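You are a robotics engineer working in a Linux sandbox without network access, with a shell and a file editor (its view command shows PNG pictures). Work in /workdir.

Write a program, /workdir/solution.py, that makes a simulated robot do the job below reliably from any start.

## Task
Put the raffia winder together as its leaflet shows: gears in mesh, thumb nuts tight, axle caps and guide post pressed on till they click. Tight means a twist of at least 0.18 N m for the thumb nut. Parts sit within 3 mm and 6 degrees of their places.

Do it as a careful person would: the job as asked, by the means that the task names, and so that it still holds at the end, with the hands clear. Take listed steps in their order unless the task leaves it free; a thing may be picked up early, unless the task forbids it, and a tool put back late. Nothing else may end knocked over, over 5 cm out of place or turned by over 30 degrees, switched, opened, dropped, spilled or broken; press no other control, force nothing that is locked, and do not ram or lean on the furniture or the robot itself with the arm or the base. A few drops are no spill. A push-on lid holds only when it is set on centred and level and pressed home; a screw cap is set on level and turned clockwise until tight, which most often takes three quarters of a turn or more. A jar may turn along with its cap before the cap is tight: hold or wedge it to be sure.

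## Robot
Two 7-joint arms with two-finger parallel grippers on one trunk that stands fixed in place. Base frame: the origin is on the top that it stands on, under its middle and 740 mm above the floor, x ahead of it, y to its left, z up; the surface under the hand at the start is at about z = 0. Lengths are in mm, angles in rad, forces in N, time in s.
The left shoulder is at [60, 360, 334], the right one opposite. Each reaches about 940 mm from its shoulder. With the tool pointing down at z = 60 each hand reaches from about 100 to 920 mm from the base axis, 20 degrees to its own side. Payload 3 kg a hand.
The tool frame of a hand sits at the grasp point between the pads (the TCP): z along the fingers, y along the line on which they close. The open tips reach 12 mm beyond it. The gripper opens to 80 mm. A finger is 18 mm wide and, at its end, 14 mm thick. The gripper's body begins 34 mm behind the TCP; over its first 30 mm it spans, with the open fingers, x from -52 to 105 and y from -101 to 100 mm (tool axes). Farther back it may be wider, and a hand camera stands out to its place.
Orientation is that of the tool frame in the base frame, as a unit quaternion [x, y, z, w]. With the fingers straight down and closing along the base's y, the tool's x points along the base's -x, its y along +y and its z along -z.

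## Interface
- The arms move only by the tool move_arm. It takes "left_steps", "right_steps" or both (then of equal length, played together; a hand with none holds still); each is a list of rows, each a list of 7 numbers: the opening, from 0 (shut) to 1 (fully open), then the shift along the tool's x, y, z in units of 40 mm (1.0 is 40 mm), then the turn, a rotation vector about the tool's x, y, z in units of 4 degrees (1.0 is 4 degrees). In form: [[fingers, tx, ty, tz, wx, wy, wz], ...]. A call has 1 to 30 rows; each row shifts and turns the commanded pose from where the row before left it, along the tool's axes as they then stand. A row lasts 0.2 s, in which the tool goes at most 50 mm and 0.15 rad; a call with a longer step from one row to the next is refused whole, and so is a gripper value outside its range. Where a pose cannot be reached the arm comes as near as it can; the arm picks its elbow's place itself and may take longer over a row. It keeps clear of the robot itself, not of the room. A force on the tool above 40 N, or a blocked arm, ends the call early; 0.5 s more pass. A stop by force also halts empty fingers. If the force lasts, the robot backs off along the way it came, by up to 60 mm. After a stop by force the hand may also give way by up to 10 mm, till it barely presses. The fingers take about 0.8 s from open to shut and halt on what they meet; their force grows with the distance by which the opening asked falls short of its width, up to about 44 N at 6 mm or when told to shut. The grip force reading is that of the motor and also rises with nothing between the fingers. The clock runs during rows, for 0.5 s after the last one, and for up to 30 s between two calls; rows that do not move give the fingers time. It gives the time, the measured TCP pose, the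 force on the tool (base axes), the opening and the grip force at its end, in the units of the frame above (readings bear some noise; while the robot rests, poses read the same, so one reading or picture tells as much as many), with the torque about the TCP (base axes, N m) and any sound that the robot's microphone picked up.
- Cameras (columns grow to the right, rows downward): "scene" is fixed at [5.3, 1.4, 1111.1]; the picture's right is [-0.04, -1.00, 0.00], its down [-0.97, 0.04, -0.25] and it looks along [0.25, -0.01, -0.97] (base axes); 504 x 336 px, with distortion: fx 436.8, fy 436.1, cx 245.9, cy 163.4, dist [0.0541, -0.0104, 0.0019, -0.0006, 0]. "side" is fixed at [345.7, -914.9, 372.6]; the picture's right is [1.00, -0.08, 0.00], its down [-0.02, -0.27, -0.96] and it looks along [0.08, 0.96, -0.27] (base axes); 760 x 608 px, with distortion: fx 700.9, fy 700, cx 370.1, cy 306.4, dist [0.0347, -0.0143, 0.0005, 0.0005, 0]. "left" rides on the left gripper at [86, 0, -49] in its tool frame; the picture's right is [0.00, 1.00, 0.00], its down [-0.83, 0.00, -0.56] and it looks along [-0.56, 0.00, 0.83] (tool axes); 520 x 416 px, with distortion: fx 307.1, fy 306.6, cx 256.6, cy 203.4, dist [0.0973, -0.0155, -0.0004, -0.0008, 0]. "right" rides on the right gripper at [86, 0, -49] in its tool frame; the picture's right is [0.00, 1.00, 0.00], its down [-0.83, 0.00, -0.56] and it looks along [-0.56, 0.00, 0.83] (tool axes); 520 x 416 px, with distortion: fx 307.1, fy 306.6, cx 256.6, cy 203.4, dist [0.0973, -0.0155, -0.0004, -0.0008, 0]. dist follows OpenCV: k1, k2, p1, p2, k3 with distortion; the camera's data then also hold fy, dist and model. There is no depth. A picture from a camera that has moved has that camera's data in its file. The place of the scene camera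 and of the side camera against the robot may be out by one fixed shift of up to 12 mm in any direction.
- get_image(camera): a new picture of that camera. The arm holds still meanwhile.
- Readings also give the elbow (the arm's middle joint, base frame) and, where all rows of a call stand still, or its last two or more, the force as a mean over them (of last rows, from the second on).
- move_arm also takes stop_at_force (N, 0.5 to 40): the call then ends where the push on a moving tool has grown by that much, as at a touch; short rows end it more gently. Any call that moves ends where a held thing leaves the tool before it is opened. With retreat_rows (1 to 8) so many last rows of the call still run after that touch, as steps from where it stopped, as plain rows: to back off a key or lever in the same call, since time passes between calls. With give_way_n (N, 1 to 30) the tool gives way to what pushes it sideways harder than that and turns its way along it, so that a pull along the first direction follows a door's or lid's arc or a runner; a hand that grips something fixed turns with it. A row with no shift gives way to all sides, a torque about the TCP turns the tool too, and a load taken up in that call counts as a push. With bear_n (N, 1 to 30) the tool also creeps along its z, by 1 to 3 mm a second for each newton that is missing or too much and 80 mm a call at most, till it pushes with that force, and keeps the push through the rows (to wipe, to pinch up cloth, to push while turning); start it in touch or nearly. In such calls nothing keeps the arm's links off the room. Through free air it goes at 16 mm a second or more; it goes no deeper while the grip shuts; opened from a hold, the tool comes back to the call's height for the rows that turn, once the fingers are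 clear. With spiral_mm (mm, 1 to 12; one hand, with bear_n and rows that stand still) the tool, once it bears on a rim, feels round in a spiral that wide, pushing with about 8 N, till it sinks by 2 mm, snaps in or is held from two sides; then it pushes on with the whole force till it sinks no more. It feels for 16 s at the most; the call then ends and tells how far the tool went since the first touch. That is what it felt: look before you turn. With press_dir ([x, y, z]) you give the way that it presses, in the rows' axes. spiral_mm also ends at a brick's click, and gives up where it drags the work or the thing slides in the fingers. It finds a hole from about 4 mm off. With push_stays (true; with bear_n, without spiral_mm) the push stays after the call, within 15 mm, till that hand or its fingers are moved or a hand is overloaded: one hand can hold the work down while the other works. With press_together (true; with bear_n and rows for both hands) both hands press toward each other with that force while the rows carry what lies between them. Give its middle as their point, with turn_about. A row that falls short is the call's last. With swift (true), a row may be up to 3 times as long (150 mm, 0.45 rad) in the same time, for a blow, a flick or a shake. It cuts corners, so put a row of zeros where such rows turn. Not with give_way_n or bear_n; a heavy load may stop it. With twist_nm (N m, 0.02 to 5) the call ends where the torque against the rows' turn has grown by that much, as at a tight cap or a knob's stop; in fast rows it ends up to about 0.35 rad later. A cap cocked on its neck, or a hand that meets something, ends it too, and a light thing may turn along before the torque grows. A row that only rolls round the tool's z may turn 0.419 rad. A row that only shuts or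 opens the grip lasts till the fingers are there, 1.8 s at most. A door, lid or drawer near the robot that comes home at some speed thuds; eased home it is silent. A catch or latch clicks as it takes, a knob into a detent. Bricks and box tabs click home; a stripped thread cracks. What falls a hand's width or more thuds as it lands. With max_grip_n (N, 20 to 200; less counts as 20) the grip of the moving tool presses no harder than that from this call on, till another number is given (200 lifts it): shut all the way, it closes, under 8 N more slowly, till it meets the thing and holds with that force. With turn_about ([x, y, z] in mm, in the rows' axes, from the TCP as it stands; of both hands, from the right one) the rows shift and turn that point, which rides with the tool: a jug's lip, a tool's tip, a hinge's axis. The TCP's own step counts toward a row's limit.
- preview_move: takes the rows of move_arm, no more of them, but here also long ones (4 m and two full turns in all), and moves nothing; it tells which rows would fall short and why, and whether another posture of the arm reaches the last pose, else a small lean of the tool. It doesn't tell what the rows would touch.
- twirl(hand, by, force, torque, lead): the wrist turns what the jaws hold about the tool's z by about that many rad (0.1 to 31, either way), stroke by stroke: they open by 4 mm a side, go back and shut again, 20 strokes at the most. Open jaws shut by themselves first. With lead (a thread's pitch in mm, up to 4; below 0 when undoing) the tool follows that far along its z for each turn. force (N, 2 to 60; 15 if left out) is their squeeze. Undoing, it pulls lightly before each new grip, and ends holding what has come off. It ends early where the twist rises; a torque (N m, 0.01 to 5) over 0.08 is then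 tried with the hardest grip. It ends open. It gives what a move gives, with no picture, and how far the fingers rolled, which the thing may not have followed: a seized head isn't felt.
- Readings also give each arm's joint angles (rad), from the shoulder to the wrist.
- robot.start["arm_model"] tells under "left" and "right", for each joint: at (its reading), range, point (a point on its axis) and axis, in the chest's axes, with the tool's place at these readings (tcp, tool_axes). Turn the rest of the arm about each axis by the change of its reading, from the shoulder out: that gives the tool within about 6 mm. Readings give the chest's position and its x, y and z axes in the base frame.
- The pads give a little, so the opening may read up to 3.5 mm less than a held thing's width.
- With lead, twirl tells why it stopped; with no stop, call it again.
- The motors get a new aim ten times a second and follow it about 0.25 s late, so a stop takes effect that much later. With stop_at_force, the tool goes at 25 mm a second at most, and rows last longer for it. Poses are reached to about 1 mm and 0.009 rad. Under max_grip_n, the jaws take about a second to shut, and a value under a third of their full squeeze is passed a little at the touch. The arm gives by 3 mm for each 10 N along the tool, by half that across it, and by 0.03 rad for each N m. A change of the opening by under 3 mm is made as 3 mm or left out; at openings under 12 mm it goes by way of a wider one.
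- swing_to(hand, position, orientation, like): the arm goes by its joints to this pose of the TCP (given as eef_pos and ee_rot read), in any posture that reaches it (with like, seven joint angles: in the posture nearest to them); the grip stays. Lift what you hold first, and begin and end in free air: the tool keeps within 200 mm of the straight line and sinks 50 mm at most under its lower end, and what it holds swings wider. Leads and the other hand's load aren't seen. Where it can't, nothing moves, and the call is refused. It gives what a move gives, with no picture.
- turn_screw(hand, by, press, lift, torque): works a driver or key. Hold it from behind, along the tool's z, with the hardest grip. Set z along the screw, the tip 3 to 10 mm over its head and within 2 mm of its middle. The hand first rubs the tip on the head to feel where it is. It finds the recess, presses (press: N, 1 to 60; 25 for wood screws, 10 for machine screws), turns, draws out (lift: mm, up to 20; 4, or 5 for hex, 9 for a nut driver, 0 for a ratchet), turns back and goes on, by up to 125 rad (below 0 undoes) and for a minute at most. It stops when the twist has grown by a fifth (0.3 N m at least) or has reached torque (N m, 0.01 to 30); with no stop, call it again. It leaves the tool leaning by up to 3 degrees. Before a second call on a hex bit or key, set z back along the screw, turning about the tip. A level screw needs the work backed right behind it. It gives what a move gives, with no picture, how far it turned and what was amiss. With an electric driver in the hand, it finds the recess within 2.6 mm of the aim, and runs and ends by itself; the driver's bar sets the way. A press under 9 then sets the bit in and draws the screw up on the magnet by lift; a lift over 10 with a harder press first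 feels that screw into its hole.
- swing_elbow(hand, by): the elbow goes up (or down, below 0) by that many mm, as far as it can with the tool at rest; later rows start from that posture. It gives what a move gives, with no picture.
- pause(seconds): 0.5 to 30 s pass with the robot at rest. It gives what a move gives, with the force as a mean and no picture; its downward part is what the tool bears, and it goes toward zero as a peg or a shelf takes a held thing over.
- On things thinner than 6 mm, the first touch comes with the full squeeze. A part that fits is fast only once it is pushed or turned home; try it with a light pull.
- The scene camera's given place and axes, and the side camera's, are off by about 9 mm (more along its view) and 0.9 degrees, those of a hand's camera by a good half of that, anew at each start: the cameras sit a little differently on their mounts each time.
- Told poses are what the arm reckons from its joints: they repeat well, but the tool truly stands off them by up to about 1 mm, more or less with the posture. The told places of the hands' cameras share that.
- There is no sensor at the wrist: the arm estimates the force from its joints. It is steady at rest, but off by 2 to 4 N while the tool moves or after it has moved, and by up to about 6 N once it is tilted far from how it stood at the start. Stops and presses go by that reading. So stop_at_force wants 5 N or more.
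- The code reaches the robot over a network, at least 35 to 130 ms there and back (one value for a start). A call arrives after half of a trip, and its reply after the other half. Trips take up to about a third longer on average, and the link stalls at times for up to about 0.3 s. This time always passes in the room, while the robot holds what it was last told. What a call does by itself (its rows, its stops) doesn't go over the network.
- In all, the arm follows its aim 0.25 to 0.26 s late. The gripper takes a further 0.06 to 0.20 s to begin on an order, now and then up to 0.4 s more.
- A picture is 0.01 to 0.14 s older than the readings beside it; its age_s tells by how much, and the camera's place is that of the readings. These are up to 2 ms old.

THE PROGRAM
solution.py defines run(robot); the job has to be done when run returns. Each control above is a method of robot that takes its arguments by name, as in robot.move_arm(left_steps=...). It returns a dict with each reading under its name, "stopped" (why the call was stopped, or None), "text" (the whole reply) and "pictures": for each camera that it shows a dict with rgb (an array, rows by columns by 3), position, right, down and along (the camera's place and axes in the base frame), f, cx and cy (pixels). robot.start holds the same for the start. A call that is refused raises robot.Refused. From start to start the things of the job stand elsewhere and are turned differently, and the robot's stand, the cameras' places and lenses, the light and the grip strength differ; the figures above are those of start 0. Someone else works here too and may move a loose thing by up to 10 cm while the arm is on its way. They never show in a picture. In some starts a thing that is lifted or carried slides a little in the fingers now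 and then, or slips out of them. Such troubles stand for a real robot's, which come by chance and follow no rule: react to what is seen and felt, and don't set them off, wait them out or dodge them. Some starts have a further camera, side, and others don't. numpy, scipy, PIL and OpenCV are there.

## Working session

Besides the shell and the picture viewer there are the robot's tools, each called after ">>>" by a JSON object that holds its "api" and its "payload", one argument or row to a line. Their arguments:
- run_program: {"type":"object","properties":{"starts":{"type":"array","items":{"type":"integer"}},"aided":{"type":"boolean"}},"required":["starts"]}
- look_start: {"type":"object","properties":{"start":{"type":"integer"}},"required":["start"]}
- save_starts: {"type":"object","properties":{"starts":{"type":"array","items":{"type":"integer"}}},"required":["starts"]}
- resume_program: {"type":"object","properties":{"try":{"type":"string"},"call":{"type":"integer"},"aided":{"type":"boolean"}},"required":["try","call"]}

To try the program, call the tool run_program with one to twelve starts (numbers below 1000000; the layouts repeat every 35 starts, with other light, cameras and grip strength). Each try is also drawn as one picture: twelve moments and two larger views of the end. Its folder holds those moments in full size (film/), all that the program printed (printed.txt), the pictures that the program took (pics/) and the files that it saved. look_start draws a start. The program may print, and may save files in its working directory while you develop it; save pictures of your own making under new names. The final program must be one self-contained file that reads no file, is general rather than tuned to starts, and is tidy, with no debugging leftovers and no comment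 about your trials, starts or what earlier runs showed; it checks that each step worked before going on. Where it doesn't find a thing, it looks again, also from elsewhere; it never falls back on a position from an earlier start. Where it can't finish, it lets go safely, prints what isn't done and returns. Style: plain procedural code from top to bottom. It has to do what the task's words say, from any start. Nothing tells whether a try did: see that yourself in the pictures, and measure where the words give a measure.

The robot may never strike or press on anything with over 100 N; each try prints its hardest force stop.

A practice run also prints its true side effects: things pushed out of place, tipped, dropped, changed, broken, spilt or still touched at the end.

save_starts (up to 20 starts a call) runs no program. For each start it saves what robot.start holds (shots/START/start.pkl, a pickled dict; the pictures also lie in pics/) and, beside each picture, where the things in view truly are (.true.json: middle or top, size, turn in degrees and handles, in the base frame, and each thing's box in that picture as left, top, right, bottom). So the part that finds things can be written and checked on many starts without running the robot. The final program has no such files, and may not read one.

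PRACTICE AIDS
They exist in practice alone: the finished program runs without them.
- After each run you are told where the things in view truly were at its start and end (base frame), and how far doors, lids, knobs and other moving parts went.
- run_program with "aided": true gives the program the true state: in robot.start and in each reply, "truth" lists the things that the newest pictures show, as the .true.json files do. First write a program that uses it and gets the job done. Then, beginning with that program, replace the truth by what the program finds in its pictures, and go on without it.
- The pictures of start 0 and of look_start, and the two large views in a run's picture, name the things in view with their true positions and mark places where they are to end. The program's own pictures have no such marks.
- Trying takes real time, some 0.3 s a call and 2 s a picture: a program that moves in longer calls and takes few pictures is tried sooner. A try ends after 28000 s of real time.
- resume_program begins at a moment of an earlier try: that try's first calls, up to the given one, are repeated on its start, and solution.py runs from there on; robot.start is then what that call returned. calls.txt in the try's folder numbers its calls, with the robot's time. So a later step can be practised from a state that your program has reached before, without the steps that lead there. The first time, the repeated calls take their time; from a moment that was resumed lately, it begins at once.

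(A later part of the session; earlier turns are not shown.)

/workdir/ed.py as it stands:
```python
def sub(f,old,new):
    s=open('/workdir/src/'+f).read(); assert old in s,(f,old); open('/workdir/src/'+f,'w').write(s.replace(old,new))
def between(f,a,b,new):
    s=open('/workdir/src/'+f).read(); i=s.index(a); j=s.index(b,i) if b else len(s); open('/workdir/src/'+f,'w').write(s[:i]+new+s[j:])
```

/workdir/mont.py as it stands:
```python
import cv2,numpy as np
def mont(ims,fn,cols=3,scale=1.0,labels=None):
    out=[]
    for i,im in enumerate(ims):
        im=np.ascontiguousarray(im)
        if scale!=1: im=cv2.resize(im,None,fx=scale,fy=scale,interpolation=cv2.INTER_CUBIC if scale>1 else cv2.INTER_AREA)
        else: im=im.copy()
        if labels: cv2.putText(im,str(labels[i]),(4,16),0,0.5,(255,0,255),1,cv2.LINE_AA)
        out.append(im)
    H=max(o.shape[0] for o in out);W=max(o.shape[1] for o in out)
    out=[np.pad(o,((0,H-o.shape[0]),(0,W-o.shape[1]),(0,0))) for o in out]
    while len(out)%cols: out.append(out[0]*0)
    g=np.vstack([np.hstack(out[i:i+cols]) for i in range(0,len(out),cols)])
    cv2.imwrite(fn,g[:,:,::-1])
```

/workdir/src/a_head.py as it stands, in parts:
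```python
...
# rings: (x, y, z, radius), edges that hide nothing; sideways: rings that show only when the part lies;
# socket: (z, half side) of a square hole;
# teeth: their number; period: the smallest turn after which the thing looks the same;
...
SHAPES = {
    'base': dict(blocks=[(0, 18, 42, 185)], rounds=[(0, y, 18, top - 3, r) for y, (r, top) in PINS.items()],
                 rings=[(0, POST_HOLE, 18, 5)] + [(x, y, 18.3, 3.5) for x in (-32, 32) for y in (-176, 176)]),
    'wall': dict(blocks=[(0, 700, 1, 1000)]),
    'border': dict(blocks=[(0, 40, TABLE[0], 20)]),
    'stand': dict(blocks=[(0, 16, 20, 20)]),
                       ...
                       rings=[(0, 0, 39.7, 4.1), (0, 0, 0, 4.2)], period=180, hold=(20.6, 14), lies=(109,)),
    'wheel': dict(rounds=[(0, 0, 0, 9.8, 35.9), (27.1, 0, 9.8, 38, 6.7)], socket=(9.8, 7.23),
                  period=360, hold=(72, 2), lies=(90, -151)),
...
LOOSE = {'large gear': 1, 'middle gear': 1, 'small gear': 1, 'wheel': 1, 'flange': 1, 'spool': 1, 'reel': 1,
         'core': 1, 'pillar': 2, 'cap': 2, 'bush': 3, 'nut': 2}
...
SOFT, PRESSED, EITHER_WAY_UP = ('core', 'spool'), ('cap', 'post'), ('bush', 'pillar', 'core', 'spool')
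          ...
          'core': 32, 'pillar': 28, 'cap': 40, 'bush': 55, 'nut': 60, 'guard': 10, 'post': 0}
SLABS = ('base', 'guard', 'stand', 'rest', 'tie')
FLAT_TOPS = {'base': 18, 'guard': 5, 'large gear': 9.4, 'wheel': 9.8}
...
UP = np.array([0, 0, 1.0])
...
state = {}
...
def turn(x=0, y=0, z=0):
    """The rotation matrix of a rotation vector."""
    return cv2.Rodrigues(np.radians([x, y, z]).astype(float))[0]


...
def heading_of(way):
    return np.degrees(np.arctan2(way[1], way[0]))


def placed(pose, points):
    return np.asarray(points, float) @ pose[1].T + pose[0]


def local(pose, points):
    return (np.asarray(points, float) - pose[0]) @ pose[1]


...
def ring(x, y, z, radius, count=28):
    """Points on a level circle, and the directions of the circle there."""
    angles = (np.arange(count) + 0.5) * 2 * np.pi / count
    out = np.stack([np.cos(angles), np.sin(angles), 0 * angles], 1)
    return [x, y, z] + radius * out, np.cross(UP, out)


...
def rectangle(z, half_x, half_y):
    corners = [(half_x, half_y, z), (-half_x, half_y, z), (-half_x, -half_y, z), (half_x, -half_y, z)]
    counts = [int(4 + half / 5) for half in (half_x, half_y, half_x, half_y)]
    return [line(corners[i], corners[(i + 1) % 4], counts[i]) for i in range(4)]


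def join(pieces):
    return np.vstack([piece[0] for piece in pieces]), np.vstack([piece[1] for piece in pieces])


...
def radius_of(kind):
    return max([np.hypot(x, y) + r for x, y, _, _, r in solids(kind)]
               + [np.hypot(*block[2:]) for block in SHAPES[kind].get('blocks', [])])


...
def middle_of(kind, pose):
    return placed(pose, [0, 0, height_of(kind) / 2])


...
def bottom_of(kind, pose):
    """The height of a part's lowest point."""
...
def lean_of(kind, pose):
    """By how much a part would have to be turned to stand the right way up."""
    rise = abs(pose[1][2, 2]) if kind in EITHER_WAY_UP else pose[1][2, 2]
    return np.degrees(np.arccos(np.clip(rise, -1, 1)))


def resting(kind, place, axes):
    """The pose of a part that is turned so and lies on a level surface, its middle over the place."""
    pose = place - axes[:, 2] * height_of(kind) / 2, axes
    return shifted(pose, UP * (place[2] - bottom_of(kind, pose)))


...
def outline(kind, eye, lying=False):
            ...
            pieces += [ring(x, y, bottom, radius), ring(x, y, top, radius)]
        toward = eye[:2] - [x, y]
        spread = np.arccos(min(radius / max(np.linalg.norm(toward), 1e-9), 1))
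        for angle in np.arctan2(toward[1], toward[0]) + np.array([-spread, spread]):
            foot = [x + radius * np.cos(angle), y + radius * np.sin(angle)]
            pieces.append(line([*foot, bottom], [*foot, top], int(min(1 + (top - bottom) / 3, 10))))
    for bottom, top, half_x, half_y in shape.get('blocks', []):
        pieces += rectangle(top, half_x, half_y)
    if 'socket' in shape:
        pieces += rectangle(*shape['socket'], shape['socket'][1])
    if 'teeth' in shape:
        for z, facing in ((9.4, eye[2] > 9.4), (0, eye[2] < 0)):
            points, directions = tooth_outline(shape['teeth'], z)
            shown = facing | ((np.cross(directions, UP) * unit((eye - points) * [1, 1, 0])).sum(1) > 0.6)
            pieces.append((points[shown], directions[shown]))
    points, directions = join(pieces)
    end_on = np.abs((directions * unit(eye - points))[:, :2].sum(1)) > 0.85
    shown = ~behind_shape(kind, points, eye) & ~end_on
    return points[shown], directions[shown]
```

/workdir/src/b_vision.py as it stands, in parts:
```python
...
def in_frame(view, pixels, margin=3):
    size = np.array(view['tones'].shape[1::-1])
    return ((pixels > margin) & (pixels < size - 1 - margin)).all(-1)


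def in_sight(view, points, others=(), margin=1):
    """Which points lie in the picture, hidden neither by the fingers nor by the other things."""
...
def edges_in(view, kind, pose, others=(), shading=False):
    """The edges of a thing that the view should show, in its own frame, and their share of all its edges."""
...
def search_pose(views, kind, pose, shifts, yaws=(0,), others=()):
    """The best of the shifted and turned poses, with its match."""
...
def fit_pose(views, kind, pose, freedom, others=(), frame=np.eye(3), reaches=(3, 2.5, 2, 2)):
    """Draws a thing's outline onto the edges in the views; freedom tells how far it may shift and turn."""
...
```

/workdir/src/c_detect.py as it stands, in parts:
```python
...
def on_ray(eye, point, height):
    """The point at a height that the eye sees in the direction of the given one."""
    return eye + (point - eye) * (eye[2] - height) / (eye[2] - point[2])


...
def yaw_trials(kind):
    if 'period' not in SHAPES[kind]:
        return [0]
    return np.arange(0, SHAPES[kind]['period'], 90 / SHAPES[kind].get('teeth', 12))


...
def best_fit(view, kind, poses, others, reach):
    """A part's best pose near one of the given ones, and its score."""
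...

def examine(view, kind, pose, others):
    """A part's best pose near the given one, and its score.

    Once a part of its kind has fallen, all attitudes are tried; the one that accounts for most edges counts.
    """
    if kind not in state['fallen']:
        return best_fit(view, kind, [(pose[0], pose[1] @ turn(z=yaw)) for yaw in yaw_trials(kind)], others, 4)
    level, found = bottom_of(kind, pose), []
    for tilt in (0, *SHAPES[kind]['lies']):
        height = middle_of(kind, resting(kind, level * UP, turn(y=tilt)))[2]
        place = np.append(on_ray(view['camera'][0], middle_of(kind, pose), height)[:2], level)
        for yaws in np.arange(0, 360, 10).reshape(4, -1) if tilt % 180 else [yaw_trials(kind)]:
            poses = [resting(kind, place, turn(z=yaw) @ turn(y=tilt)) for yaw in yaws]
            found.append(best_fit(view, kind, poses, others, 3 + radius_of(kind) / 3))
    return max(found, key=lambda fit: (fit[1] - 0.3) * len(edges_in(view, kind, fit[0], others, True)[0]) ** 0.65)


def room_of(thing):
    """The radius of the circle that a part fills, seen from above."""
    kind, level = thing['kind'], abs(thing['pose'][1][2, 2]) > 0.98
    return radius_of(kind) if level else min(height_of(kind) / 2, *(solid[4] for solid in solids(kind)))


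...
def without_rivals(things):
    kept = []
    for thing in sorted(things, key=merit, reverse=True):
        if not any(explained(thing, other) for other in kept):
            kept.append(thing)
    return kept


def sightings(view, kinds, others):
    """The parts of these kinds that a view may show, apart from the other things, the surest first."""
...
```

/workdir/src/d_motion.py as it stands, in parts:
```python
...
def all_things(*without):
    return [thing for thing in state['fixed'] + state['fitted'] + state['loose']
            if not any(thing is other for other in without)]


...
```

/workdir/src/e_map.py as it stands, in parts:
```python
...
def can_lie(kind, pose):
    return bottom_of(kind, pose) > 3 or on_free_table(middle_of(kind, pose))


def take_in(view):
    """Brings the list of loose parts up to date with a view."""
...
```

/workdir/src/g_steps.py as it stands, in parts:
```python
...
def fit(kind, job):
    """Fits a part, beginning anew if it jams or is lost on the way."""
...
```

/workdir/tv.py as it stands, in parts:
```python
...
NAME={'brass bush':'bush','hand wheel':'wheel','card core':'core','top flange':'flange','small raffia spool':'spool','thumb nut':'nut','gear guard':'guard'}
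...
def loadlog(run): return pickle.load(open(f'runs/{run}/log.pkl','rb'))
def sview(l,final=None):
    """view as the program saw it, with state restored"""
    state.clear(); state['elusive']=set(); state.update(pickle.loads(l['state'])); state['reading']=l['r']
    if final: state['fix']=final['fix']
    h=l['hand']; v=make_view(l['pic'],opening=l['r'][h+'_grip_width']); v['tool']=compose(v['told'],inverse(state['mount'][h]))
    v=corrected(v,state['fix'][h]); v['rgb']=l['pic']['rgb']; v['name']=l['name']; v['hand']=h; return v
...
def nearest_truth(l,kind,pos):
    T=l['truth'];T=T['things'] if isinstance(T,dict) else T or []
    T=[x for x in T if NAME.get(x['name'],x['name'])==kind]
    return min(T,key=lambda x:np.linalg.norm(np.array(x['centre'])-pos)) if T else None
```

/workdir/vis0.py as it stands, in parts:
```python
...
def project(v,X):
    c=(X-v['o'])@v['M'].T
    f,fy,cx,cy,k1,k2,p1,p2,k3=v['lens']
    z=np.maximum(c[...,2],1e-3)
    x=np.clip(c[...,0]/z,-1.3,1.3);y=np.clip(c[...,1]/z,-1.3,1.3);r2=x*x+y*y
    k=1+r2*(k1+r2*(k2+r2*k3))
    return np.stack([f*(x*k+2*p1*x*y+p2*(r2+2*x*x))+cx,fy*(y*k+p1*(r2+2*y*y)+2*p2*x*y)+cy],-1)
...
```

View /workdir/v/a.png

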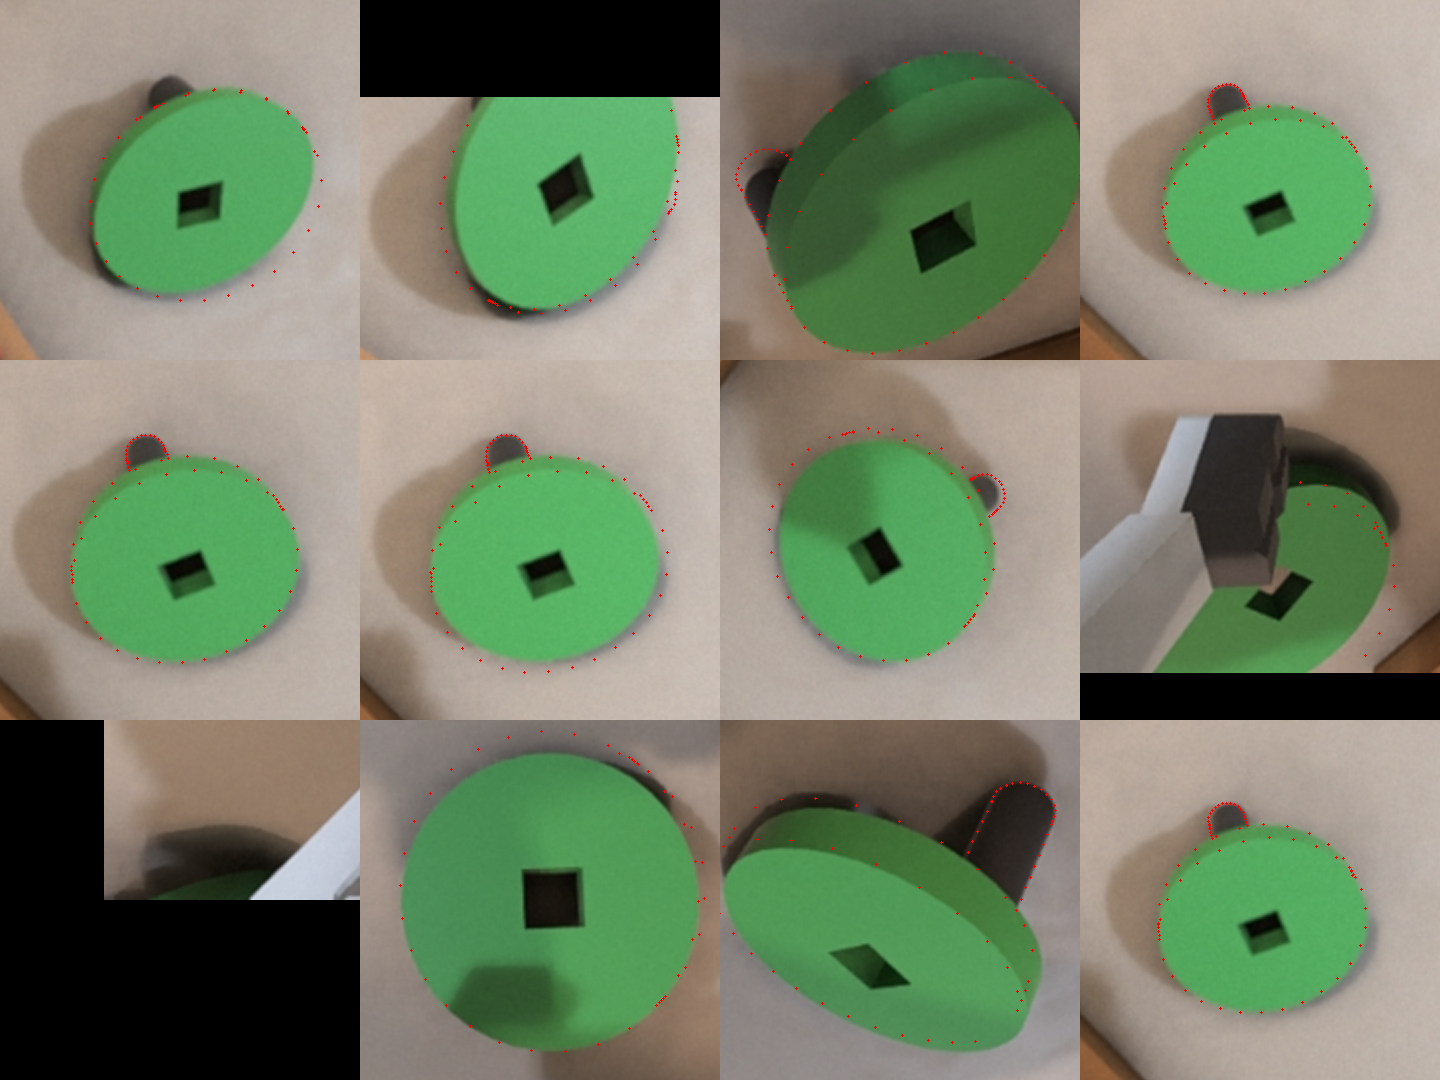

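```bash
cd /workdir; export OMP_NUM_THREADS=1 OPENBLAS_NUM_THREADS=1 PYTHONPATH=.:$PYTHONPATH; cat > t2.py <<'E'
from ed import *
sub('a_head.py',"""    if 'socket' in shape:
        pieces += rectangle(*shape['socket'], shape['socket'][1])
""","""    for z, half in shape.get('sockets', []):
        pieces += rectangle(z, half, half)
""")
sub('a_head.py',"socket=(9.8, 7.23),","sockets=[(0, 7.23), (9.8, 7.23)],")
sub('a_head.py',"# socket: (z, half side) of a square hole;","# sockets: (z, half side), the mouths of a square hole;")
E
python t2.py
cat > t.py <<'E'
from tv import *
for run,a,b in (('048_start195',350,430),('048_start199',360,600),('048_start197',2160,2300)):
  L=loadlog(run);print(run);k=0
  for i,l in enumerate(L):
    n=int(l['name'].split()[0])
    if a<n<b and k<16:
        v=sview(l)
        t=nearest_truth(l,'wheel',np.zeros(3))
        if not t or 'wheel' not in state['fallen'] or t['tilt']<100: continue
        if not in_frame(v,project(v,np.array(t['centre'],float)),30): continue
        state['loose']=[p for p in state['loose'] if p['kind']!='wheel'];state['fixed']=[p for p in state['fixed'] if p['kind']!='wheel']
        take_in(v);k+=1
        P=[p for p in state['loose'] if p['kind']=='wheel']
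        if P: print(n,round(P[0]['score'],2),round(lean_of('wheel',P[0]['pose'])),placed(P[0]['pose'],[0,0,20])-t['centre'],round(heading_of(P[0]['pose'][1][:,2])),t['yaw'],t['tilt'],t['centre'],round(np.linalg.norm(v['camera'][0]-t['centre'])))
        else: print(n,None,t['centre'],round(np.linalg.norm(v['camera'][0]-t['centre'])))
  del L
E
python t.py
```

```text
048_start195
353 0.49 151 [-2.59  8.08  0.55] 171 -109.0 151 [262.0, -147.0, 8.0] 265
356 0.54 151 [ 1.65 -0.12  0.6 ] -120 -109.0 151 [262.0, -147.0, 8.0] 251
364 0.47 151 [ 1.19 -0.19  0.4 ] -121 -109.0 151 [262.0, -147.0, 8.0] 148
371 0.57 151 [ 1.81 -0.26  0.32] -114 -109.0 151 [262.0, -147.0, 8.0] 228
374 0.58 151 [ 1.98 -0.2   0.34] -114 -109.0 151 [262.0, -147.0, 8.0] 211
377 0.58 151 [ 1.76 -0.33  0.32] -114 -109.0 151 [262.0, -147.0, 8.0] 211
380 0.47 151 [ 1.88 -0.26  0.38] -111 -109.0 151 [262.0, -147.0, 8.0] 213
386 None [262.0, -147.0, 8.0] 229
399 0.68 151 [ 2.23 -1.67  0.23] -112 -109.0 151 [262.0, -147.0, 8.0] 169
403 0.4 151 [ 3.14 -2.73  0.47] -118 -109.0 151 [262.0, -147.0, 8.0] 149
409 0.58 151 [ 2.   -0.3   0.33] -114 -109.0 151 [262.0, -147.0, 8.0] 229
412 0.58 151 [ 1.99 -0.13  0.33] -114 -109.0 151 [262.0, -147.0, 8.0] 212
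415 0.65 151 [1.19 0.03 0.38] -114 -109.0 151 [262.0, -147.0, 8.0] 213
423 0.68 151 [ 2.05 -1.67  0.25] -113 -109.0 151 [262.0, -147.0, 8.0] 166
427 0.44 151 [ 0.69 -1.47  0.35] -113 -109.0 151 [262.0, -147.0, 8.0] 148
048_start199
373 0.54 151 [ 0.83 -0.18  0.43] -74 -96.0 151 [526.0, -23.0, 8.0] 274
385 0.52 151 [-1.06  0.08  0.48] -84 -89.0 151 [539.0, -63.0, 8.0] 239
388 None [539.0, -63.0, 8.0] 217
391 0.55 151 [-0.24 -0.69  0.63] -83 -89.0 151 [539.0, -63.0, 8.0] 234
394 None [539.0, -63.0, 8.0] 216
397 0.56 151 [-1.66  0.01  0.37] -84 -89.0 151 [539.0, -63.0, 8.0] 237
400 0.52 151 [-1.35  0.07  0.34] -84 -89.0 151 [539.0, -63.0, 8.0] 216
403 0.58 151 [-1.69  0.06  0.34] -84 -89.0 151 [539.0, -63.0, 8.0] 217
406 0.43 151 [-0.94 -0.5   0.52] -82 -89.0 151 [539.0, -63.0, 8.0] 344
409 None [539.0, -63.0, 8.0] 358
544 None [539.0, -63.0, 8.0] 143
547 0.52 151 [-1.08  0.13  0.46] -84 -89.0 151 [539.0, -63.0, 8.0] 234
550 None [539.0, -63.0, 8.0] 217
553 0.72 151 [-0.5  -0.21  0.49] -84 -89.0 151 [539.0, -63.0, 8.0] 235
556 0.53 151 [-1.26  0.39  0.42] -84 -89.0 151 [539.0, -63.0, 8.0] 216
559 0.53 151 [-1.27  0.33  0.4 ] -84 -89.0 151 [539.0, -63.0, 8.0] 217
048_start197
2168 None [502.0, -253.0, 9.0] 298
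2171 0.58 151 [-0.07 10.47 -0.58] 40 -61.0 150 [502.0, -253.0, 9.0] 298
2174 0.61 151 [ 0.24 -0.26 -0.56] -26 -61.0 150 [502.0, -253.0, 9.0] 174
2177 0.6 151 [ 0.21 -0.44 -0.41] -27 -61.0 150 [502.0, -253.0, 9.0] 176
2180 0.61 151 [-0.14 -0.68 -0.44] -29 -61.0 150 [502.0, -253.0, 9.0] 227
2183 0.61 151 [ 0.24 -0.59 -0.44] -30 -61.0 150 [502.0, -253.0, 9.0] 244
2186 0.6 151 [ 0.06 -0.81 -0.58] -28 -61.0 150 [502.0, -253.0, 9.0] 243
2189 0.43 151 [ 0.   -0.23 -0.62] -29 -61.0 150 [502.0, -253.0, 9.0] 241
2195 0.61 151 [-3.6  -3.69 -0.49] -59 -61.0 150 [502.0, -253.0, 9.0] 383
```

```bash
cd /workdir; export OMP_NUM_THREADS=1 OPENBLAS_NUM_THREADS=1 PYTHONPATH=.:$PYTHONPATH; for r in 200 202; do echo "== $r"; sed -n '/DROP small/,$p' runs/048_start$r/dev.txt | cut -c1-200; done; echo == 203;  sed -n '/DROP large/,$p' runs/048_start203/dev.txt | grep -v PREVIEW | cut -c1-200 | head -50
```

```text
== 200
[117] DROP small gear [ 387.6 -136.2  209.2] kit [  1.3  -2.4 209.2] 0
[118]   move_ l [ 387.6 -136.2  209.2] F [ 0.  -0.3  0.6] Mz -0.14 w 34.8 |  | heard: thud
[122] on pin [ 0.3  0.2 -2.1] yaw -91.7 match 0.08 err [-56.4 -19.6  31.7] tilt 104 yawerr -8.7
[122] on pin [0.3 0.3 6. ] yaw 160.9 match -0.04 err [-56.4 -19.5  39.8] tilt 104 yawerr -8.1
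[122] on pin [0.2 0.5 4.8] yaw 160.0 match -0.02 err [-56.6 -19.3  38.7] tilt 104 yawerr -9.0
[122] stuck False
[122] caught False
[122] search ['small gear'] []
[126]   swing l [287.8 686.9 328.3] F [-0.1  1.4  0.8] Mz 0.08 w 29.1 |  | left hand out of reach, approached as far as the arm can: row 1
[130] found [([450.0, -98.0, 20.0], 109, 0.75, 'err [ 0.4  0.7 -0.6] tilt 104 yawerr 7.7')]
[137] pick guard [ 487.1 -134.4   12.4] r536 y53 t-0 ro-4 score 1 False w 55.9 err [-13.9   0.6  -0.1] tilt 0 yawerr 0.1
[144]   move_ l [414.8 -86.3  32.6] F [-0.2  3.8  3.1] Mz 0.2 w 0.0 | row 2 (left hand): the force on the tool changed by as much as was asked; the comman | 
[145] shove True small gear
[145] search ['small gear'] []
[152] found [([450.0, -98.0, 20.0], 109, 0.55, 'err [ 0.5  0.7 -0.6] tilt 104 yawerr 7.8')]
[159]   move_ l [ 470.8 -105.4   37.2] F [1.3 0.5 0.9] Mz 0.26 w 0.0 | row 5 (left hand): the force on the tool changed by as much as was asked; the comman | 
[160] shove True small gear
[160] search ['small gear'] []
[169] found [([446.0, -100.0, 20.0], 109, 0.56, 'err [-0.1  0.2 -0.5] tilt 108 yawerr 10.0')]
[169] shove False small gear
[169] search ['small gear'] []
[195]   swing r [ 130.9 -114.   215.5] F [ 0.   1.5 -0.6] Mz -0.23 w 80.1 |  | right hand out of reach, approached as far as the arm can: row 1
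[228]   swing r [ 132.3 -575.4  214.7] F [-0.2  0.7 -0.4] Mz 0.06 w 80.1 |  | right hand out of reach, approached as far as the arm can: row 1
[300]   swing l [134.6  89.7 155.5] F [0.8 1.8 1.2] Mz 0.11 w 79.8 |  | left hand out of reach, approached as far as the arm can: row 1
[328] found []
[328] search ['small gear'] []
[393]   swing r [ 132.1 -574.8  214.5] F [-0.4  1.   0. ] Mz -0.03 w 80.1 |  | right hand out of reach, approached as far as the arm can: row 1
[507] ELBOW right [-1.  -0.4 -1.   3.   0.2  1.   0.7] [-47.9, -318.9, 639.0]
[508]   swing r [  67.6 -584.5  144.5] F [-2.9 -0.7 -0.1] Mz -0.05 w 80.1 |  | right hand out of reach, approached as far as the arm can: row 1
[509] found []
[511] end t 1122.4 cpu 223
== 202
[110] DROP small gear [198.2 -91.1 210.2] kit [-186.9 -156.1  210.2] 51
[111]   move_ r [197.3 -91.3 210.2] F [-1.2  0.6 -0.3] Mz 0.22 w 34.6 |  | heard: thud
[112] caught False
[112] search ['small gear'] []
[119]   swing r [223.2 -99.7 155.9] F [-1.7  0.3  1.2] Mz -0.07 w 79.7 |  | right hand out of reach, approached as far as the arm can: row 1
[123]   swing r [175.1 -74.1 155.3] F [-1.9 -1.1  2. ] Mz 0.06 w 79.7 |  | right hand out of reach, approached as far as the arm can: row 1
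[127]   swing r [ 131.8 -124.4  215.1] F [-0.8  2.3  0.1] Mz 0.0 w 79.7 |  | right hand out of reach, approached as far as the arm can: row 1
[128] found [([152.0, -301.0, 20.0], 109, 0.53, 'err [-3.6 10.3 -0.7] tilt 104 yawerr 3.1')]
[128] shove False small gear
[128] search ['small gear'] []
[152]   swing r [ 289.8 -687.5  330.4] F [-0.2  0.   1.2] Mz -0.09 w 79.7 |  | right hand out of reach, approached as far as the arm can: row 1
[258] ELBOW left [ 0.5 -0.5  1.   3.   0.3  1.2 -0.5] [-84.9, 361.2, 626.1]
[259]   swing l [121.7 211.2 144.7] F [ 1.7 -0.4 -0.5] Mz 0.18 w 80.0 |  | left hand out of reach, approached as far as the arm can: row 1
[272] found []
[278] pick guard [499.   65.   12.4] l548 y-52 t0 ro0 score 1 True w 43.5 err [-1.   0.  -0.1] tilt 0 yawerr 0.1
[281] grip 0.68 moved [ 0.8 -0.2  0.2] [-0.  -0.1 -0.1] err [-0.8 -0.  -0.4] tilt 0 yawerr 0.1
[282]   move_ l [261.4 -57.1  12.3] F [ 0.9 -0.7 -1. ] Mz 0.04 w 43.5 | row 9 (left hand): the force on the tool changed by as much as was asked; the comman | 
[284] set down True [260.8 -56.9  57.3] l463 y4 t-0 ro0
[284] search ['small gear'] []
[321]   swing r [ 132.2 -122.3  215.8] F [-0.6  1.   1.4] Mz 0.04 w 79.7 |  | right hand out of reach, approached as far as the arm can: row 1
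[325]   swing r [ 292.6 -686.4  330.8] F [-1.1 -0.1  0.8] Mz -0.17 w 79.7 |  | right hand out of reach, approached as far as the arm can: row 1
[378]   swing r [ 286.8 -688.2  329.2] F [0.5 1.2 1.6] Mz -0.16 w 79.7 |  | right hand out of reach, approached as far as the arm can: row 1
[393] ELBOW left [-0.9 -0.1 -1.1  2.9  0.3  1.2  0.2] [3.0, 407.9, 652.0]
[453] found []
[453] search ['small gear'] []
[546]   swing r [ 289.9 -687.1  331.4] F [-2.3  2.2 -0.3] Mz -0.12 w 79.7 |  | right hand out of reach, approached as far as the arm can: row 1
[561] ELBOW left [-1.1 -0.1 -1.   2.9  0.4  1.2  0.2] [12.0, 413.0, 653.1]
[621] found []
[623] end t 1284.5 cpu 269
== 203
[509] DROP large gear [332.5  13.5 129.8] kit [-53.1 -51.4 129.8] 0
[514]   swing l [384.8 -29.9 124.2] F [-0.5 -0.1  1.2] Mz 0.23 w 29.0 |  | left hand out of reach, approached as far as the arm can: row 1
[515] on pin [-0.3 -0.   1. ] yaw -171.1 match 0.01 err [ 70.3 -46.1  18.8] tilt 19 yawerr -3.1
[515] on pin [-0.1 -0.2 17.2] yaw -165.5 match -0.02 err [ 70.6 -46.3  35.1] tilt 19 yawerr 2.5
[515] on pin [ 0.1 -0.1 29. ] yaw -91.9 match 0.04 err [ 70.8 -46.1  46.8] tilt 19 yawerr 4.1
[515] stuck False
[515] caught False
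[515] search ['large gear'] []
[538]   swing l [290.2 687.5 330.7] F [-0.6  0.2  0.4] Mz 0.13 w 80.0 |  | left hand out of reach, approached as far as the arm can: row 1
[659]   swing l [121.4 210.6 143.2] F [ 0.5 -0.4  1.8] Mz 0.23 w 80.0 |  | left hand out of reach, approached as far as the arm can: row 1
[682] found [([319.0, 15.0, 0.0], 0, 0.5, 'err [ 3.9 -1.2 -9.7] tilt 19 yawerr 1.6')]
[685]   swing l [289.  687.6 329.8] F [-1.7  0.7  1.1] Mz 0.03 w 80.0 |  | left hand out of reach, approached as far as the arm can: row 1
[688] pick large gear [318.9  14.8   0.5] r456 y-55 t0 ro0 score 0.5 False w 32.2 err [ 3.9 -1.2 -9.7] tilt 19 yawerr 1.6
[688] search [] [('large gear', np.float64(0.47))]
[699] found [([319.0, 16.0, -0.0], 0, 0.55, 'err [  4.4  -0.1 -10.2] tilt 19 yawerr 2.3')]
[705]   move_ r [320.3  16.4  35.9] F [-1.5  0.4  1.7] Mz -0.28 w 32.2 | row 13 (right hand): the force on the tool changed by as much as was asked; the comm | 
[707] pick large gear [319.6  15.7  -0.1] r457 y-55 t0 ro0 score 0.55 False w 32.2 err [  4.6  -0.3 -10.2] tilt 19 yawerr 1.7
[712]   move_ r [319.9  16.   36. ] F [-0.6 -0.9  1.7] Mz -0.18 w 32.3 | row 13 (right hand): the force on the tool changed by as much as was asked; the comm | 
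[714] pick large gear [319.6  15.7  -0.1] r457 y125 t0 ro0 score 0.55 False w 32.2 err [ 5.6 -0.3 -9.2] tilt 19 yawerr 1.7
[721]   move_ l [319.5  14.8  36.5] F [-1.1  0.3  0.5] Mz 0.06 w 32.9 | row 14 (left hand): the force on the tool changed by as much as was asked; the comma | 
[723] pick large gear [319.6  15.7  -0.1] l431 y53 t0 ro0 score 0.55 False w 32.9 err [ 5.6 -0.3 -9.2] tilt 18 yawerr 1.6
[723] search ['large gear'] []
[729] ELBOW left [ 0.1  0.2  1.   2.4 -0.8  1.  -0.6] [149.7, 278.9, 638.0]
[740] ELBOW right [-0.4 -0.   1.   2.4  0.   1.3 -0. ] [115.1, -306.0, 650.9]
[746] ELBOW left [ 0.2 -0.4  1.1  2.6  0.3  1.3 -0.3] [-54.9, 310.2, 635.9]
[747]   swing l [129.7  43.6 213.4] F [0.  0.7 1. ] Mz 0.09 w 80.0 |  | left hand out of reach, approached as far as the arm can: row 1
[752] ELBOW right [ 0.2 -0.9  1.1  2.8  0.6  1.5 -0.6] [-167.0, -337.9, 567.9]
[753]   swing r [ 133.4 -124.6  215.8] F [-1.3  0.6  0.9] Mz 0.11 w 80.0 |  | right hand out of reach, approached as far as the arm can: row 1
[757]   swing r [ 289.7 -687.4  329.6] F [-0.5  0.1  0.5] Mz -0.28 w 80.0 |  | right hand out of reach, approached as far as the arm can: row 1
[802] ELBOW right [ 0.4 -0.4  0.9  2.8  0.3  1.1 -0.3] [-42.0, -334.3, 643.0]
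[803]   swing r [ 134.  -118.9  156.6] F [0.2 0.3 0.2] Mz -0.16 w 80.0 |  | right hand out of reach, approached as far as the arm can: row 1
[807]   swing r [ 288.2 -687.5  330.7] F [-0.8  0.4  0.5] Mz 0.01 w 80.0 |  | right hand out of reach, approached as far as the arm can: row 1
[831] ELBOW left [-1.1 -0.1 -1.   2.9  0.4  1.2  0.2] [12.1, 413.9, 653.0]
[887] found []
[887] search ['large gear'] []
[950]   swing l [293.5 688.8 329. ] F [-0.5  0.1 -0.7] Mz 0.22 w 80.0 |  | left hand out of reach, approached as far as the arm can: row 1
[989] ELBOW left [-1.  -0.1 -1.1  2.9  0.3  1.2  0.2] [0.1, 401.1, 651.9]
[1026]   swing l [290.3 687.4 330. ] F [-0.1  0.8  0.1] Mz 0.15 w 80.0 |  | left hand out of reach, approached as far as the arm can: row 1
[1046] found []
[1048] end t 2241.1 cpu 522
```

```bash
cd /workdir; export OMP_NUM_THREADS=1 OPENBLAS_NUM_THREADS=1 PYTHONPATH=.:$PYTHONPATH; ls -la runs/*/log.pkl | awk '{print $5,$9}'; df -h /workdir | tail -1; free -g | head -2; cat > ds9.py <<'E'
# views of fallen parts -> fall/<run>.pkl
from tv import *
import glob
os.makedirs('fall',exist_ok=True)
for f in sorted(glob.glob('runs/04[5-9]_*/log.pkl')+glob.glob('runs/05*/log.pkl')):
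    run=f.split('/')[1]
    if os.path.exists(f'fall/{run}.pkl'): continue
    L=loadlog(run);out=[];cnt={}
    for l in L:
        if not l['truth']: continue
        st=pickle.loads(l['state'])
        if not st['fallen']: continue
        v=None
        T=l['truth'];T=T['things'] if isinstance(T,dict) else T
        for t in T:
            k=NAME.get(t['name'],t['name'])
            if k in st['fallen'] and k in LOOSE and not any(p['kind']==k and np.linalg.norm((p['pose'][0]-t['centre'])[:2])<5 for p in st['fitted']) and not any(x and x['kind']==k for x in st['load'].values()) and t['centre'][2]<60:
                v=v or sview(l)
                c=np.array(t['centre'],float);d=np.linalg.norm(v['camera'][0]-c)
                if not in_frame(v,project(v,c),30) or d>330 or not in_sight(v,c[None])[0]: continue
                key=(k,tuple(np.round(c/8)),round(t['tilt']/10),d<185)
                cnt[key]=cnt.get(key,0)+1
                if cnt[key]<=(2 if t['tilt']>5 else 1): out.append((l,k,t))
    pickle.dump(out[:45],open(f'fall/{run}.pkl','wb'));print(run,len(out))
    del L
E
python ds9.py; du -sh fall
```

```text
15631015 runs/005_start0/log.pkl
17670148 runs/007_start0/log.pkl
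7871916 runs/009_start0/log.pkl
5 runs/010_start0/log.pkl
6560024 runs/011_start0/log.pkl
15743704 runs/012_start0/log.pkl
5 runs/013_start0/log.pkl
38199080 runs/014_start0/log.pkl
662219 runs/015_start0/log.pkl
3303115 runs/016_start0/log.pkl
1321617 runs/017_start0/log.pkl
5 runs/018_start0/log.pkl
8578857 runs/019_start0/log.pkl
3300954 runs/020_start0/log.pkl
7259007 runs/021_start0/log.pkl
33643938 runs/022_start0/log.pkl
13198944 runs/023_start0/log.pkl
25657388 runs/024_start12/log.pkl
30272181 runs/024_start4/log.pkl
26318814 runs/024_start5/log.pkl
29612565 runs/024_start6/log.pkl
35563958 runs/024_start7/log.pkl
33572268 runs/025_start2/log.pkl
22357751 runs/025_start6/log.pkl
29617837 runs/025_start9/log.pkl
28293667 runs/026_start14/log.pkl
26317009 runs/026_start18/log.pkl
38859339 runs/026_start23/log.pkl
36207307 runs/026_start28/log.pkl
40216337 runs/026_start7/log.pkl
19043790 runs/027_start1/log.pkl
26981492 runs/027_start9/log.pkl
34908697 runs/028_start19/log.pkl
30948178 runs/029_start39/log.pkl
34253092 runs/029_start46/log.pkl
34244507 runs/029_start64/log.pkl
34248070 runs/029_start79/log.pkl
19040763 runs/030_start21/log.pkl
29622921 runs/031_start29/log.pkl
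7259853 runs/032_start29/log.pkl
11880981 runs/033_start3/log.pkl
36214961 runs/034_start0/log.pkl
40103033 runs/035_start1/log.pkl
5 runs/035_start10/log.pkl
15720830 runs/035_start2/log.pkl
22308371 runs/035_start4/log.pkl
25600125 runs/035_start6/log.pkl
20988384 runs/035_start7/log.pkl
34174488 runs/035_start8/log.pkl
20991242 runs/035_start9/log.pkl
32282515 runs/038_start0/log.pkl
27002113 runs/038_start11/log.pkl
40222184 runs/038_start14/log.pkl
27000214 runs/038_start17/log.pkl
23694937 runs/038_start2/log.pkl
38911043 runs/038_start21/log.pkl
28323879 runs/038_start4/log.pkl
25678760 runs/038_start5/log.pkl
27663890 runs/038_start9/log.pkl
3962894 runs/046_start163/log.pkl
69863822 runs/047_start175/log.pkl
67240766 runs/047_start176/log.pkl
54051826 runs/047_start177/log.pkl
139951870 runs/047_start179/log.pkl
17747362 runs/047_start181/log.pkl
95641871 runs/047_start182/log.pkl
52061818 runs/047_start184/log.pkl
99559414 runs/047_start185/log.pkl
42819098 runs/047_start186/log.pkl
115364760 runs/047_start187/log.pkl
102178795 runs/047_start188/log.pkl
126646750 runs/047_start190/log.pkl
74571744 runs/048_start194/log.pkl
91014690 runs/048_start195/log.pkl
92349705 runs/048_start196/log.pkl
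365696293 runs/048_start197/log.pkl
72544983 runs/048_start198/log.pkl
260698265 runs/048_start199/log.pkl
72576475 runs/048_start200/log.pkl
124655749 runs/048_start201/log.pkl
98297977 runs/048_start202/log.pkl
163683940 runs/048_start203/log.pkl
95652843 runs/048_start204/log.pkl
70551711 runs/048_start205/log.pkl
/dev/vda        252G  6.8G   75G   9% /
               total        used        free      shared  buff/cache   available
Mem:               3           0           3           0           0           3
046_start163 5
047_start175 21
047_start176 26
047_start177 18
047_start179 31
047_start181 1
047_start182 26
047_start184 23
047_start185 5
047_start186 12
047_start187 28
047_start188 16
047_start190 33
048_start194 29
048_start195 14
048_start196 42
048_start197 25
048_start198 24
048_start199 15
048_start200 5
048_start201 25
048_start202 6
048_start203 14
048_start204 25
048_start205 28
311M	fall
```

```bash
cd /workdir; export OMP_NUM_THREADS=1 OPENBLAS_NUM_THREADS=1 PYTHONPATH=.:$PYTHONPATH; cat > ev9.py <<'E'
# python ev9.py tag [kinds]: detection of fallen parts on fall/*.pkl
from tv import *
import glob
from multiprocessing import Pool
KINDS=sys.argv[2].split(',') if len(sys.argv)>2 else None
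def one(f):
    out=[]
    for l,k,t in pickle.load(open(f,'rb')):
        if KINDS and k not in KINDS: continue
        v=sview(l);c=np.array(t['centre'],float)
        near=lambda p:p['kind'] in LOOSE and np.linalg.norm((middle_of(p['kind'],p['pose'])-c)[:2])<22
        state['loose']=[p for p in state['loose'] if not near(p) and p['kind']!=k];state['fixed']=[p for p in state['fixed'] if not near(p)];state['elusive']=set()
        t0=time.process_time()
        S=[s for s in sightings(v,[k],all_things()) if can_lie(k,s['pose'])]
        S=without_rivals(S)
        good=[s for s in S if np.linalg.norm((middle_of(k,s['pose'])-c)[:2])<25]
        r=dict(run=f[5:-4],n=l['name'].split()[0],kind=k,tilt=t['tilt'],z=c[2],d=np.linalg.norm(v['camera'][0]-c),cpu=time.process_time()-t0,false=[round(float(s['score']),2) for s in S if s['score']>.5 and all(s is not g for g in good)])
        if good:
            s=good[0];tt=t['tilt'] if k not in EITHER_WAY_UP else min(t['tilt'],180-t['tilt'])
            r.update(score=s['score'],lean=lean_of(k,s['pose']),dl=lean_of(k,s['pose'])-tt,err=placed(s['pose'],[0,0,t['size'][2]/2])-c)
        out.append(r)
    return out
if __name__=='__main__':
    R=sum(Pool(2).map(one,sorted(glob.glob('fall/*.pkl')),1),[])
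    pickle.dump(R,open(f'/tmp/ev_{sys.argv[1]}.pkl','wb'))
    for k in LOOSE:
        X=[r for r in R if r['kind']==k]
        if not X: continue
        ok=[r for r in X if 'score' in r and abs(r['dl'])<9 and np.linalg.norm(r['err'])<4]
        print(f"{k:12} n {len(X):3} ok {len(ok):3} none {sum('score' not in r for r in X):3} wrong {sum('score' in r for r in X)-len(ok):3} score {np.median([r['score'] for r in ok]):.2f} err {np.mean([np.linalg.norm(r['err']) for r in ok]):.1f} cpu {np.mean([r['cpu'] for r in X]):.1f}")
E
time python ev9.py base; python - <<'E'
import pickle,numpy as np
np.set_printoptions(precision=1,suppress=True)
R=pickle.load(open('/tmp/ev_base.pkl','rb'))
from collections import Counter
for k in sorted({r['kind'] for r in R}):
    c={}
    for r in R:
        if r['kind']==k:
            ok='score' in r and abs(r['dl'])<9 and np.linalg.norm(r['err'])<4
            c.setdefault((int(round(r['tilt']/4)*4),int(round(r['z']/3)*3)),[]).append(ok)
    print(k,' '.join(f'{a}:{sum(b)}/{len(b)}' for a,b in sorted(c.items())))
E
```

```text
Still running in the background as job /tmp/bash_jobs.1000/0946b706d4de (pid 4500).
```

```bash
cat /tmp/bash_jobs.1000/0946b706d4de/stdout /tmp/bash_jobs.1000/0946b706d4de/stderr
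```

```text
large gear   n  71 ok  37 none  24 wrong  10 score 0.79 err 0.7 cpu 2.6
middle gear  n  70 ok  48 none  20 wrong   2 score 0.89 err 0.9 cpu 1.1
small gear   n 145 ok 111 none  25 wrong   9 score 0.61 err 1.4 cpu 1.6
wheel        n  38 ok  32 none   4 wrong   2 score 0.70 err 0.9 cpu 2.6
flange       n  33 ok  29 none   4 wrong   0 score 0.75 err 1.2 cpu 1.2
spool        n  32 ok  30 none   2 wrong   0 score 0.53 err 1.1 cpu 1.0
reel         n  51 ok  47 none   4 wrong   0 score 0.65 err 1.1 cpu 5.0
core         n  51 ok  43 none   8 wrong   0 score 0.63 err 0.9 cpu 3.4
bush         n   6 ok   4 none   2 wrong   0 score 0.79 err 0.5 cpu 2.7
bush (0, 6):4/4 (0, 24):0/2
core (0, 24):17/17 (0, 42):0/2 (88, 18):24/30 (180, 24):2/2
flange (0, 9):18/18 (88, 27):0/4 (180, 9):11/11
large gear (0, 21):34/34 (0, 48):0/18 (20, 30):0/8 (132, 18):3/7 (140, 21):0/4
middle gear (0, 9):35/35 (0, 27):2/2 (0, 36):0/20 (88, 27):4/4 (180, 9):7/7 (180, 18):0/2
reel (0, 27):22/22 (108, 21):25/29
small gear (0, 21):38/38 (0, 39):3/4 (0, 48):0/20 (96, 15):0/2 (104, 12):1/1 (104, 15):17/20 (104, 33):3/4 (108, 12):1/1 (108, 15):1/3 (112, 12):46/48 (112, 30):1/4
spool (0, 24):6/6 (0, 42):3/4 (88, 24):9/10 (180, 24):9/9 (180, 42):3/3
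wheel (0, 21):25/25 (152, 9):7/13

real	9m43.708s
user	18m45.239s
sys	0m2.985s
```

```bash
cd /workdir; export OMP_NUM_THREADS=1 OPENBLAS_NUM_THREADS=1 PYTHONPATH=.:$PYTHONPATH; cat > t2.py <<'E'
from ed import *
between('c_detect.py','def examine(','def room_of(','''def evidence(view, kind, fit, others):
    """Ranks the attitudes of one part: the one that accounts for most edges counts."""
    return (fit[1] - 0.3) * len(edges_in(view, kind, fit[0], others, True)[0]) ** 0.65


def laid(view, kind, pose, axes, level):
    """The pose in which a part that is turned so lies on a level, where the view shows the given pose."""
    height = middle_of(kind, resting(kind, level * UP, axes))[2]
    return resting(kind, np.append(on_ray(view['camera'][0], middle_of(kind, pose), height)[:2], level), axes)


def askew_fit(view, kind, pose, others, level):
    """The pose and score of a part that leans on something, or has rolled on, from near the given pose."""
    tips = [np.zeros(3), *ring(0, 0, 0, 10, 8)[0], *ring(0, 0, 0, 20, 12)[0]]
    pose, _ = best_fit(view, kind, [laid(view, kind, pose, turn(*tip) @ pose[1], level) for tip in tips], others, 5)
    pose, _ = search_pose([view], kind, pose, np.zeros((1, 3)), yaw_trials(kind), others)
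    pose, _ = fit_pose([view], kind, pose, np.array([3, 3, 3, 6, 6, 6]), others, reaches=(4, 3, 2.5, 2))
    return best_fit(view, kind, [laid(view, kind, pose, pose[1], level)], others, 1.5)


def examine(view, kind, pose, others):
    """A part's best pose near the given one, and its score. Once one of its kind has fallen, any attitude counts."""
    if kind not in state['fallen']:
        return best_fit(view, kind, [(pose[0], pose[1] @ turn(z=yaw)) for yaw in yaw_trials(kind)], others, 4)
    level, found = bottom_of(kind, pose), []
    for tilt in (0, *SHAPES[kind]['lies']):
        for yaws in np.arange(0, 360, 10).reshape(4, -1) if tilt % 180 else [yaw_trials(kind)]:
            poses = [laid(view, kind, pose, turn(z=yaw) @ turn(y=tilt), level) for yaw in yaws]
            found.append(best_fit(view, kind, poses, others, 3 + radius_of(kind) / 3))
    best = max(found, key=lambda fit: evidence(view, kind, fit, others))
    if kind in DISCS and 0.2 < best[1] < 0.7:
        askew = [askew_fit(view, kind, fit[0], others, level) for fit in [best] + found[:best is not found[0]]]
        clearer = [fit for fit in askew if fit[1] > best[1] + 0.05 and lean_of(kind, fit[0]) > 10]
        best = max([best] + clearer, key=lambda fit: evidence(view, kind, fit, others))
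    return best


''')
sub('a_head.py',"SLABS = (","DISCS = ('large gear', 'middle gear', 'small gear', 'wheel', 'flange')\nSLABS = (")
E
python t2.py
python - <<'E'
s=open('ev9.py').read()
s=s.replace("""        v=sview(l);c=np.array(t['centre'],float)
""","""        v=sview(l);c=np.array(t['centre'],float)
        lc=local(state['kit']['right'],c)
        if t['tilt']<5 and (abs(lc[0])<4 or int(l['name'].split()[0])%3): continue
""")
s+='''    for k in sorted({r['kind'] for r in R}):
        c={}
        for r in R:
            if r['kind']==k:
                ok='score' in r and abs(r['dl'])<9 and np.linalg.norm(r['err'])<4
                c.setdefault((int(round(r['tilt']/4)*4),int(round(r['z']/3)*3)),[]).append(r['score']*ok if ok else 0)
        print(k,'false',sum(len(r['false']) for r in R if r['kind']==k),' '.join(f'{a}:{np.count_nonzero(b)}/{len(b)}@{np.sum(b)/max(1,np.count_nonzero(b)):.2f}' for a,b in sorted(c.items())))
'''
open('ev9.py','w').write(s)
E
time python ev9.py a "large gear,middle gear,small gear,wheel,flange"
```

```text
large gear   n  30 ok  28 none   1 wrong   1 score 0.77 err 1.0 cpu 4.6
middle gear  n  27 ok  25 none   0 wrong   2 score 0.89 err 0.9 cpu 1.7
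small gear   n 100 ok  76 none   4 wrong  20 score 0.64 err 1.2 cpu 3.5
wheel        n  25 ok  19 none   4 wrong   2 score 0.70 err 0.9 cpu 3.5
flange       n  26 ok  22 none   4 wrong   0 score 0.76 err 1.2 cpu 1.4
flange false 0 (0, 9):11/11@0.73 (88, 27):0/4@0.00 (180, 9):11/11@0.77
large gear false 0 (0, 21):11/11@0.80 (20, 30):8/8@0.73 (132, 18):6/7@0.71 (140, 21):3/4@0.66
middle gear false 0 (0, 9):13/13@0.90 (0, 27):1/1@0.89 (88, 27):4/4@0.70 (180, 9):7/7@0.94 (180, 18):0/2@0.00
small gear false 0 (0, 21):17/17@0.77 (96, 15):0/2@0.00 (104, 12):1/1@0.64 (104, 15):18/20@0.65 (104, 33):4/4@0.62 (108, 12):0/1@0.00 (108, 15):2/3@0.61 (112, 12):33/48@0.63 (112, 30):1/4@0.63
wheel false 0 (0, 21):12/12@0.71 (152, 9):7/13@0.65
real	5m43.534s
user	11m6.398s
sys	0m1.386s
```

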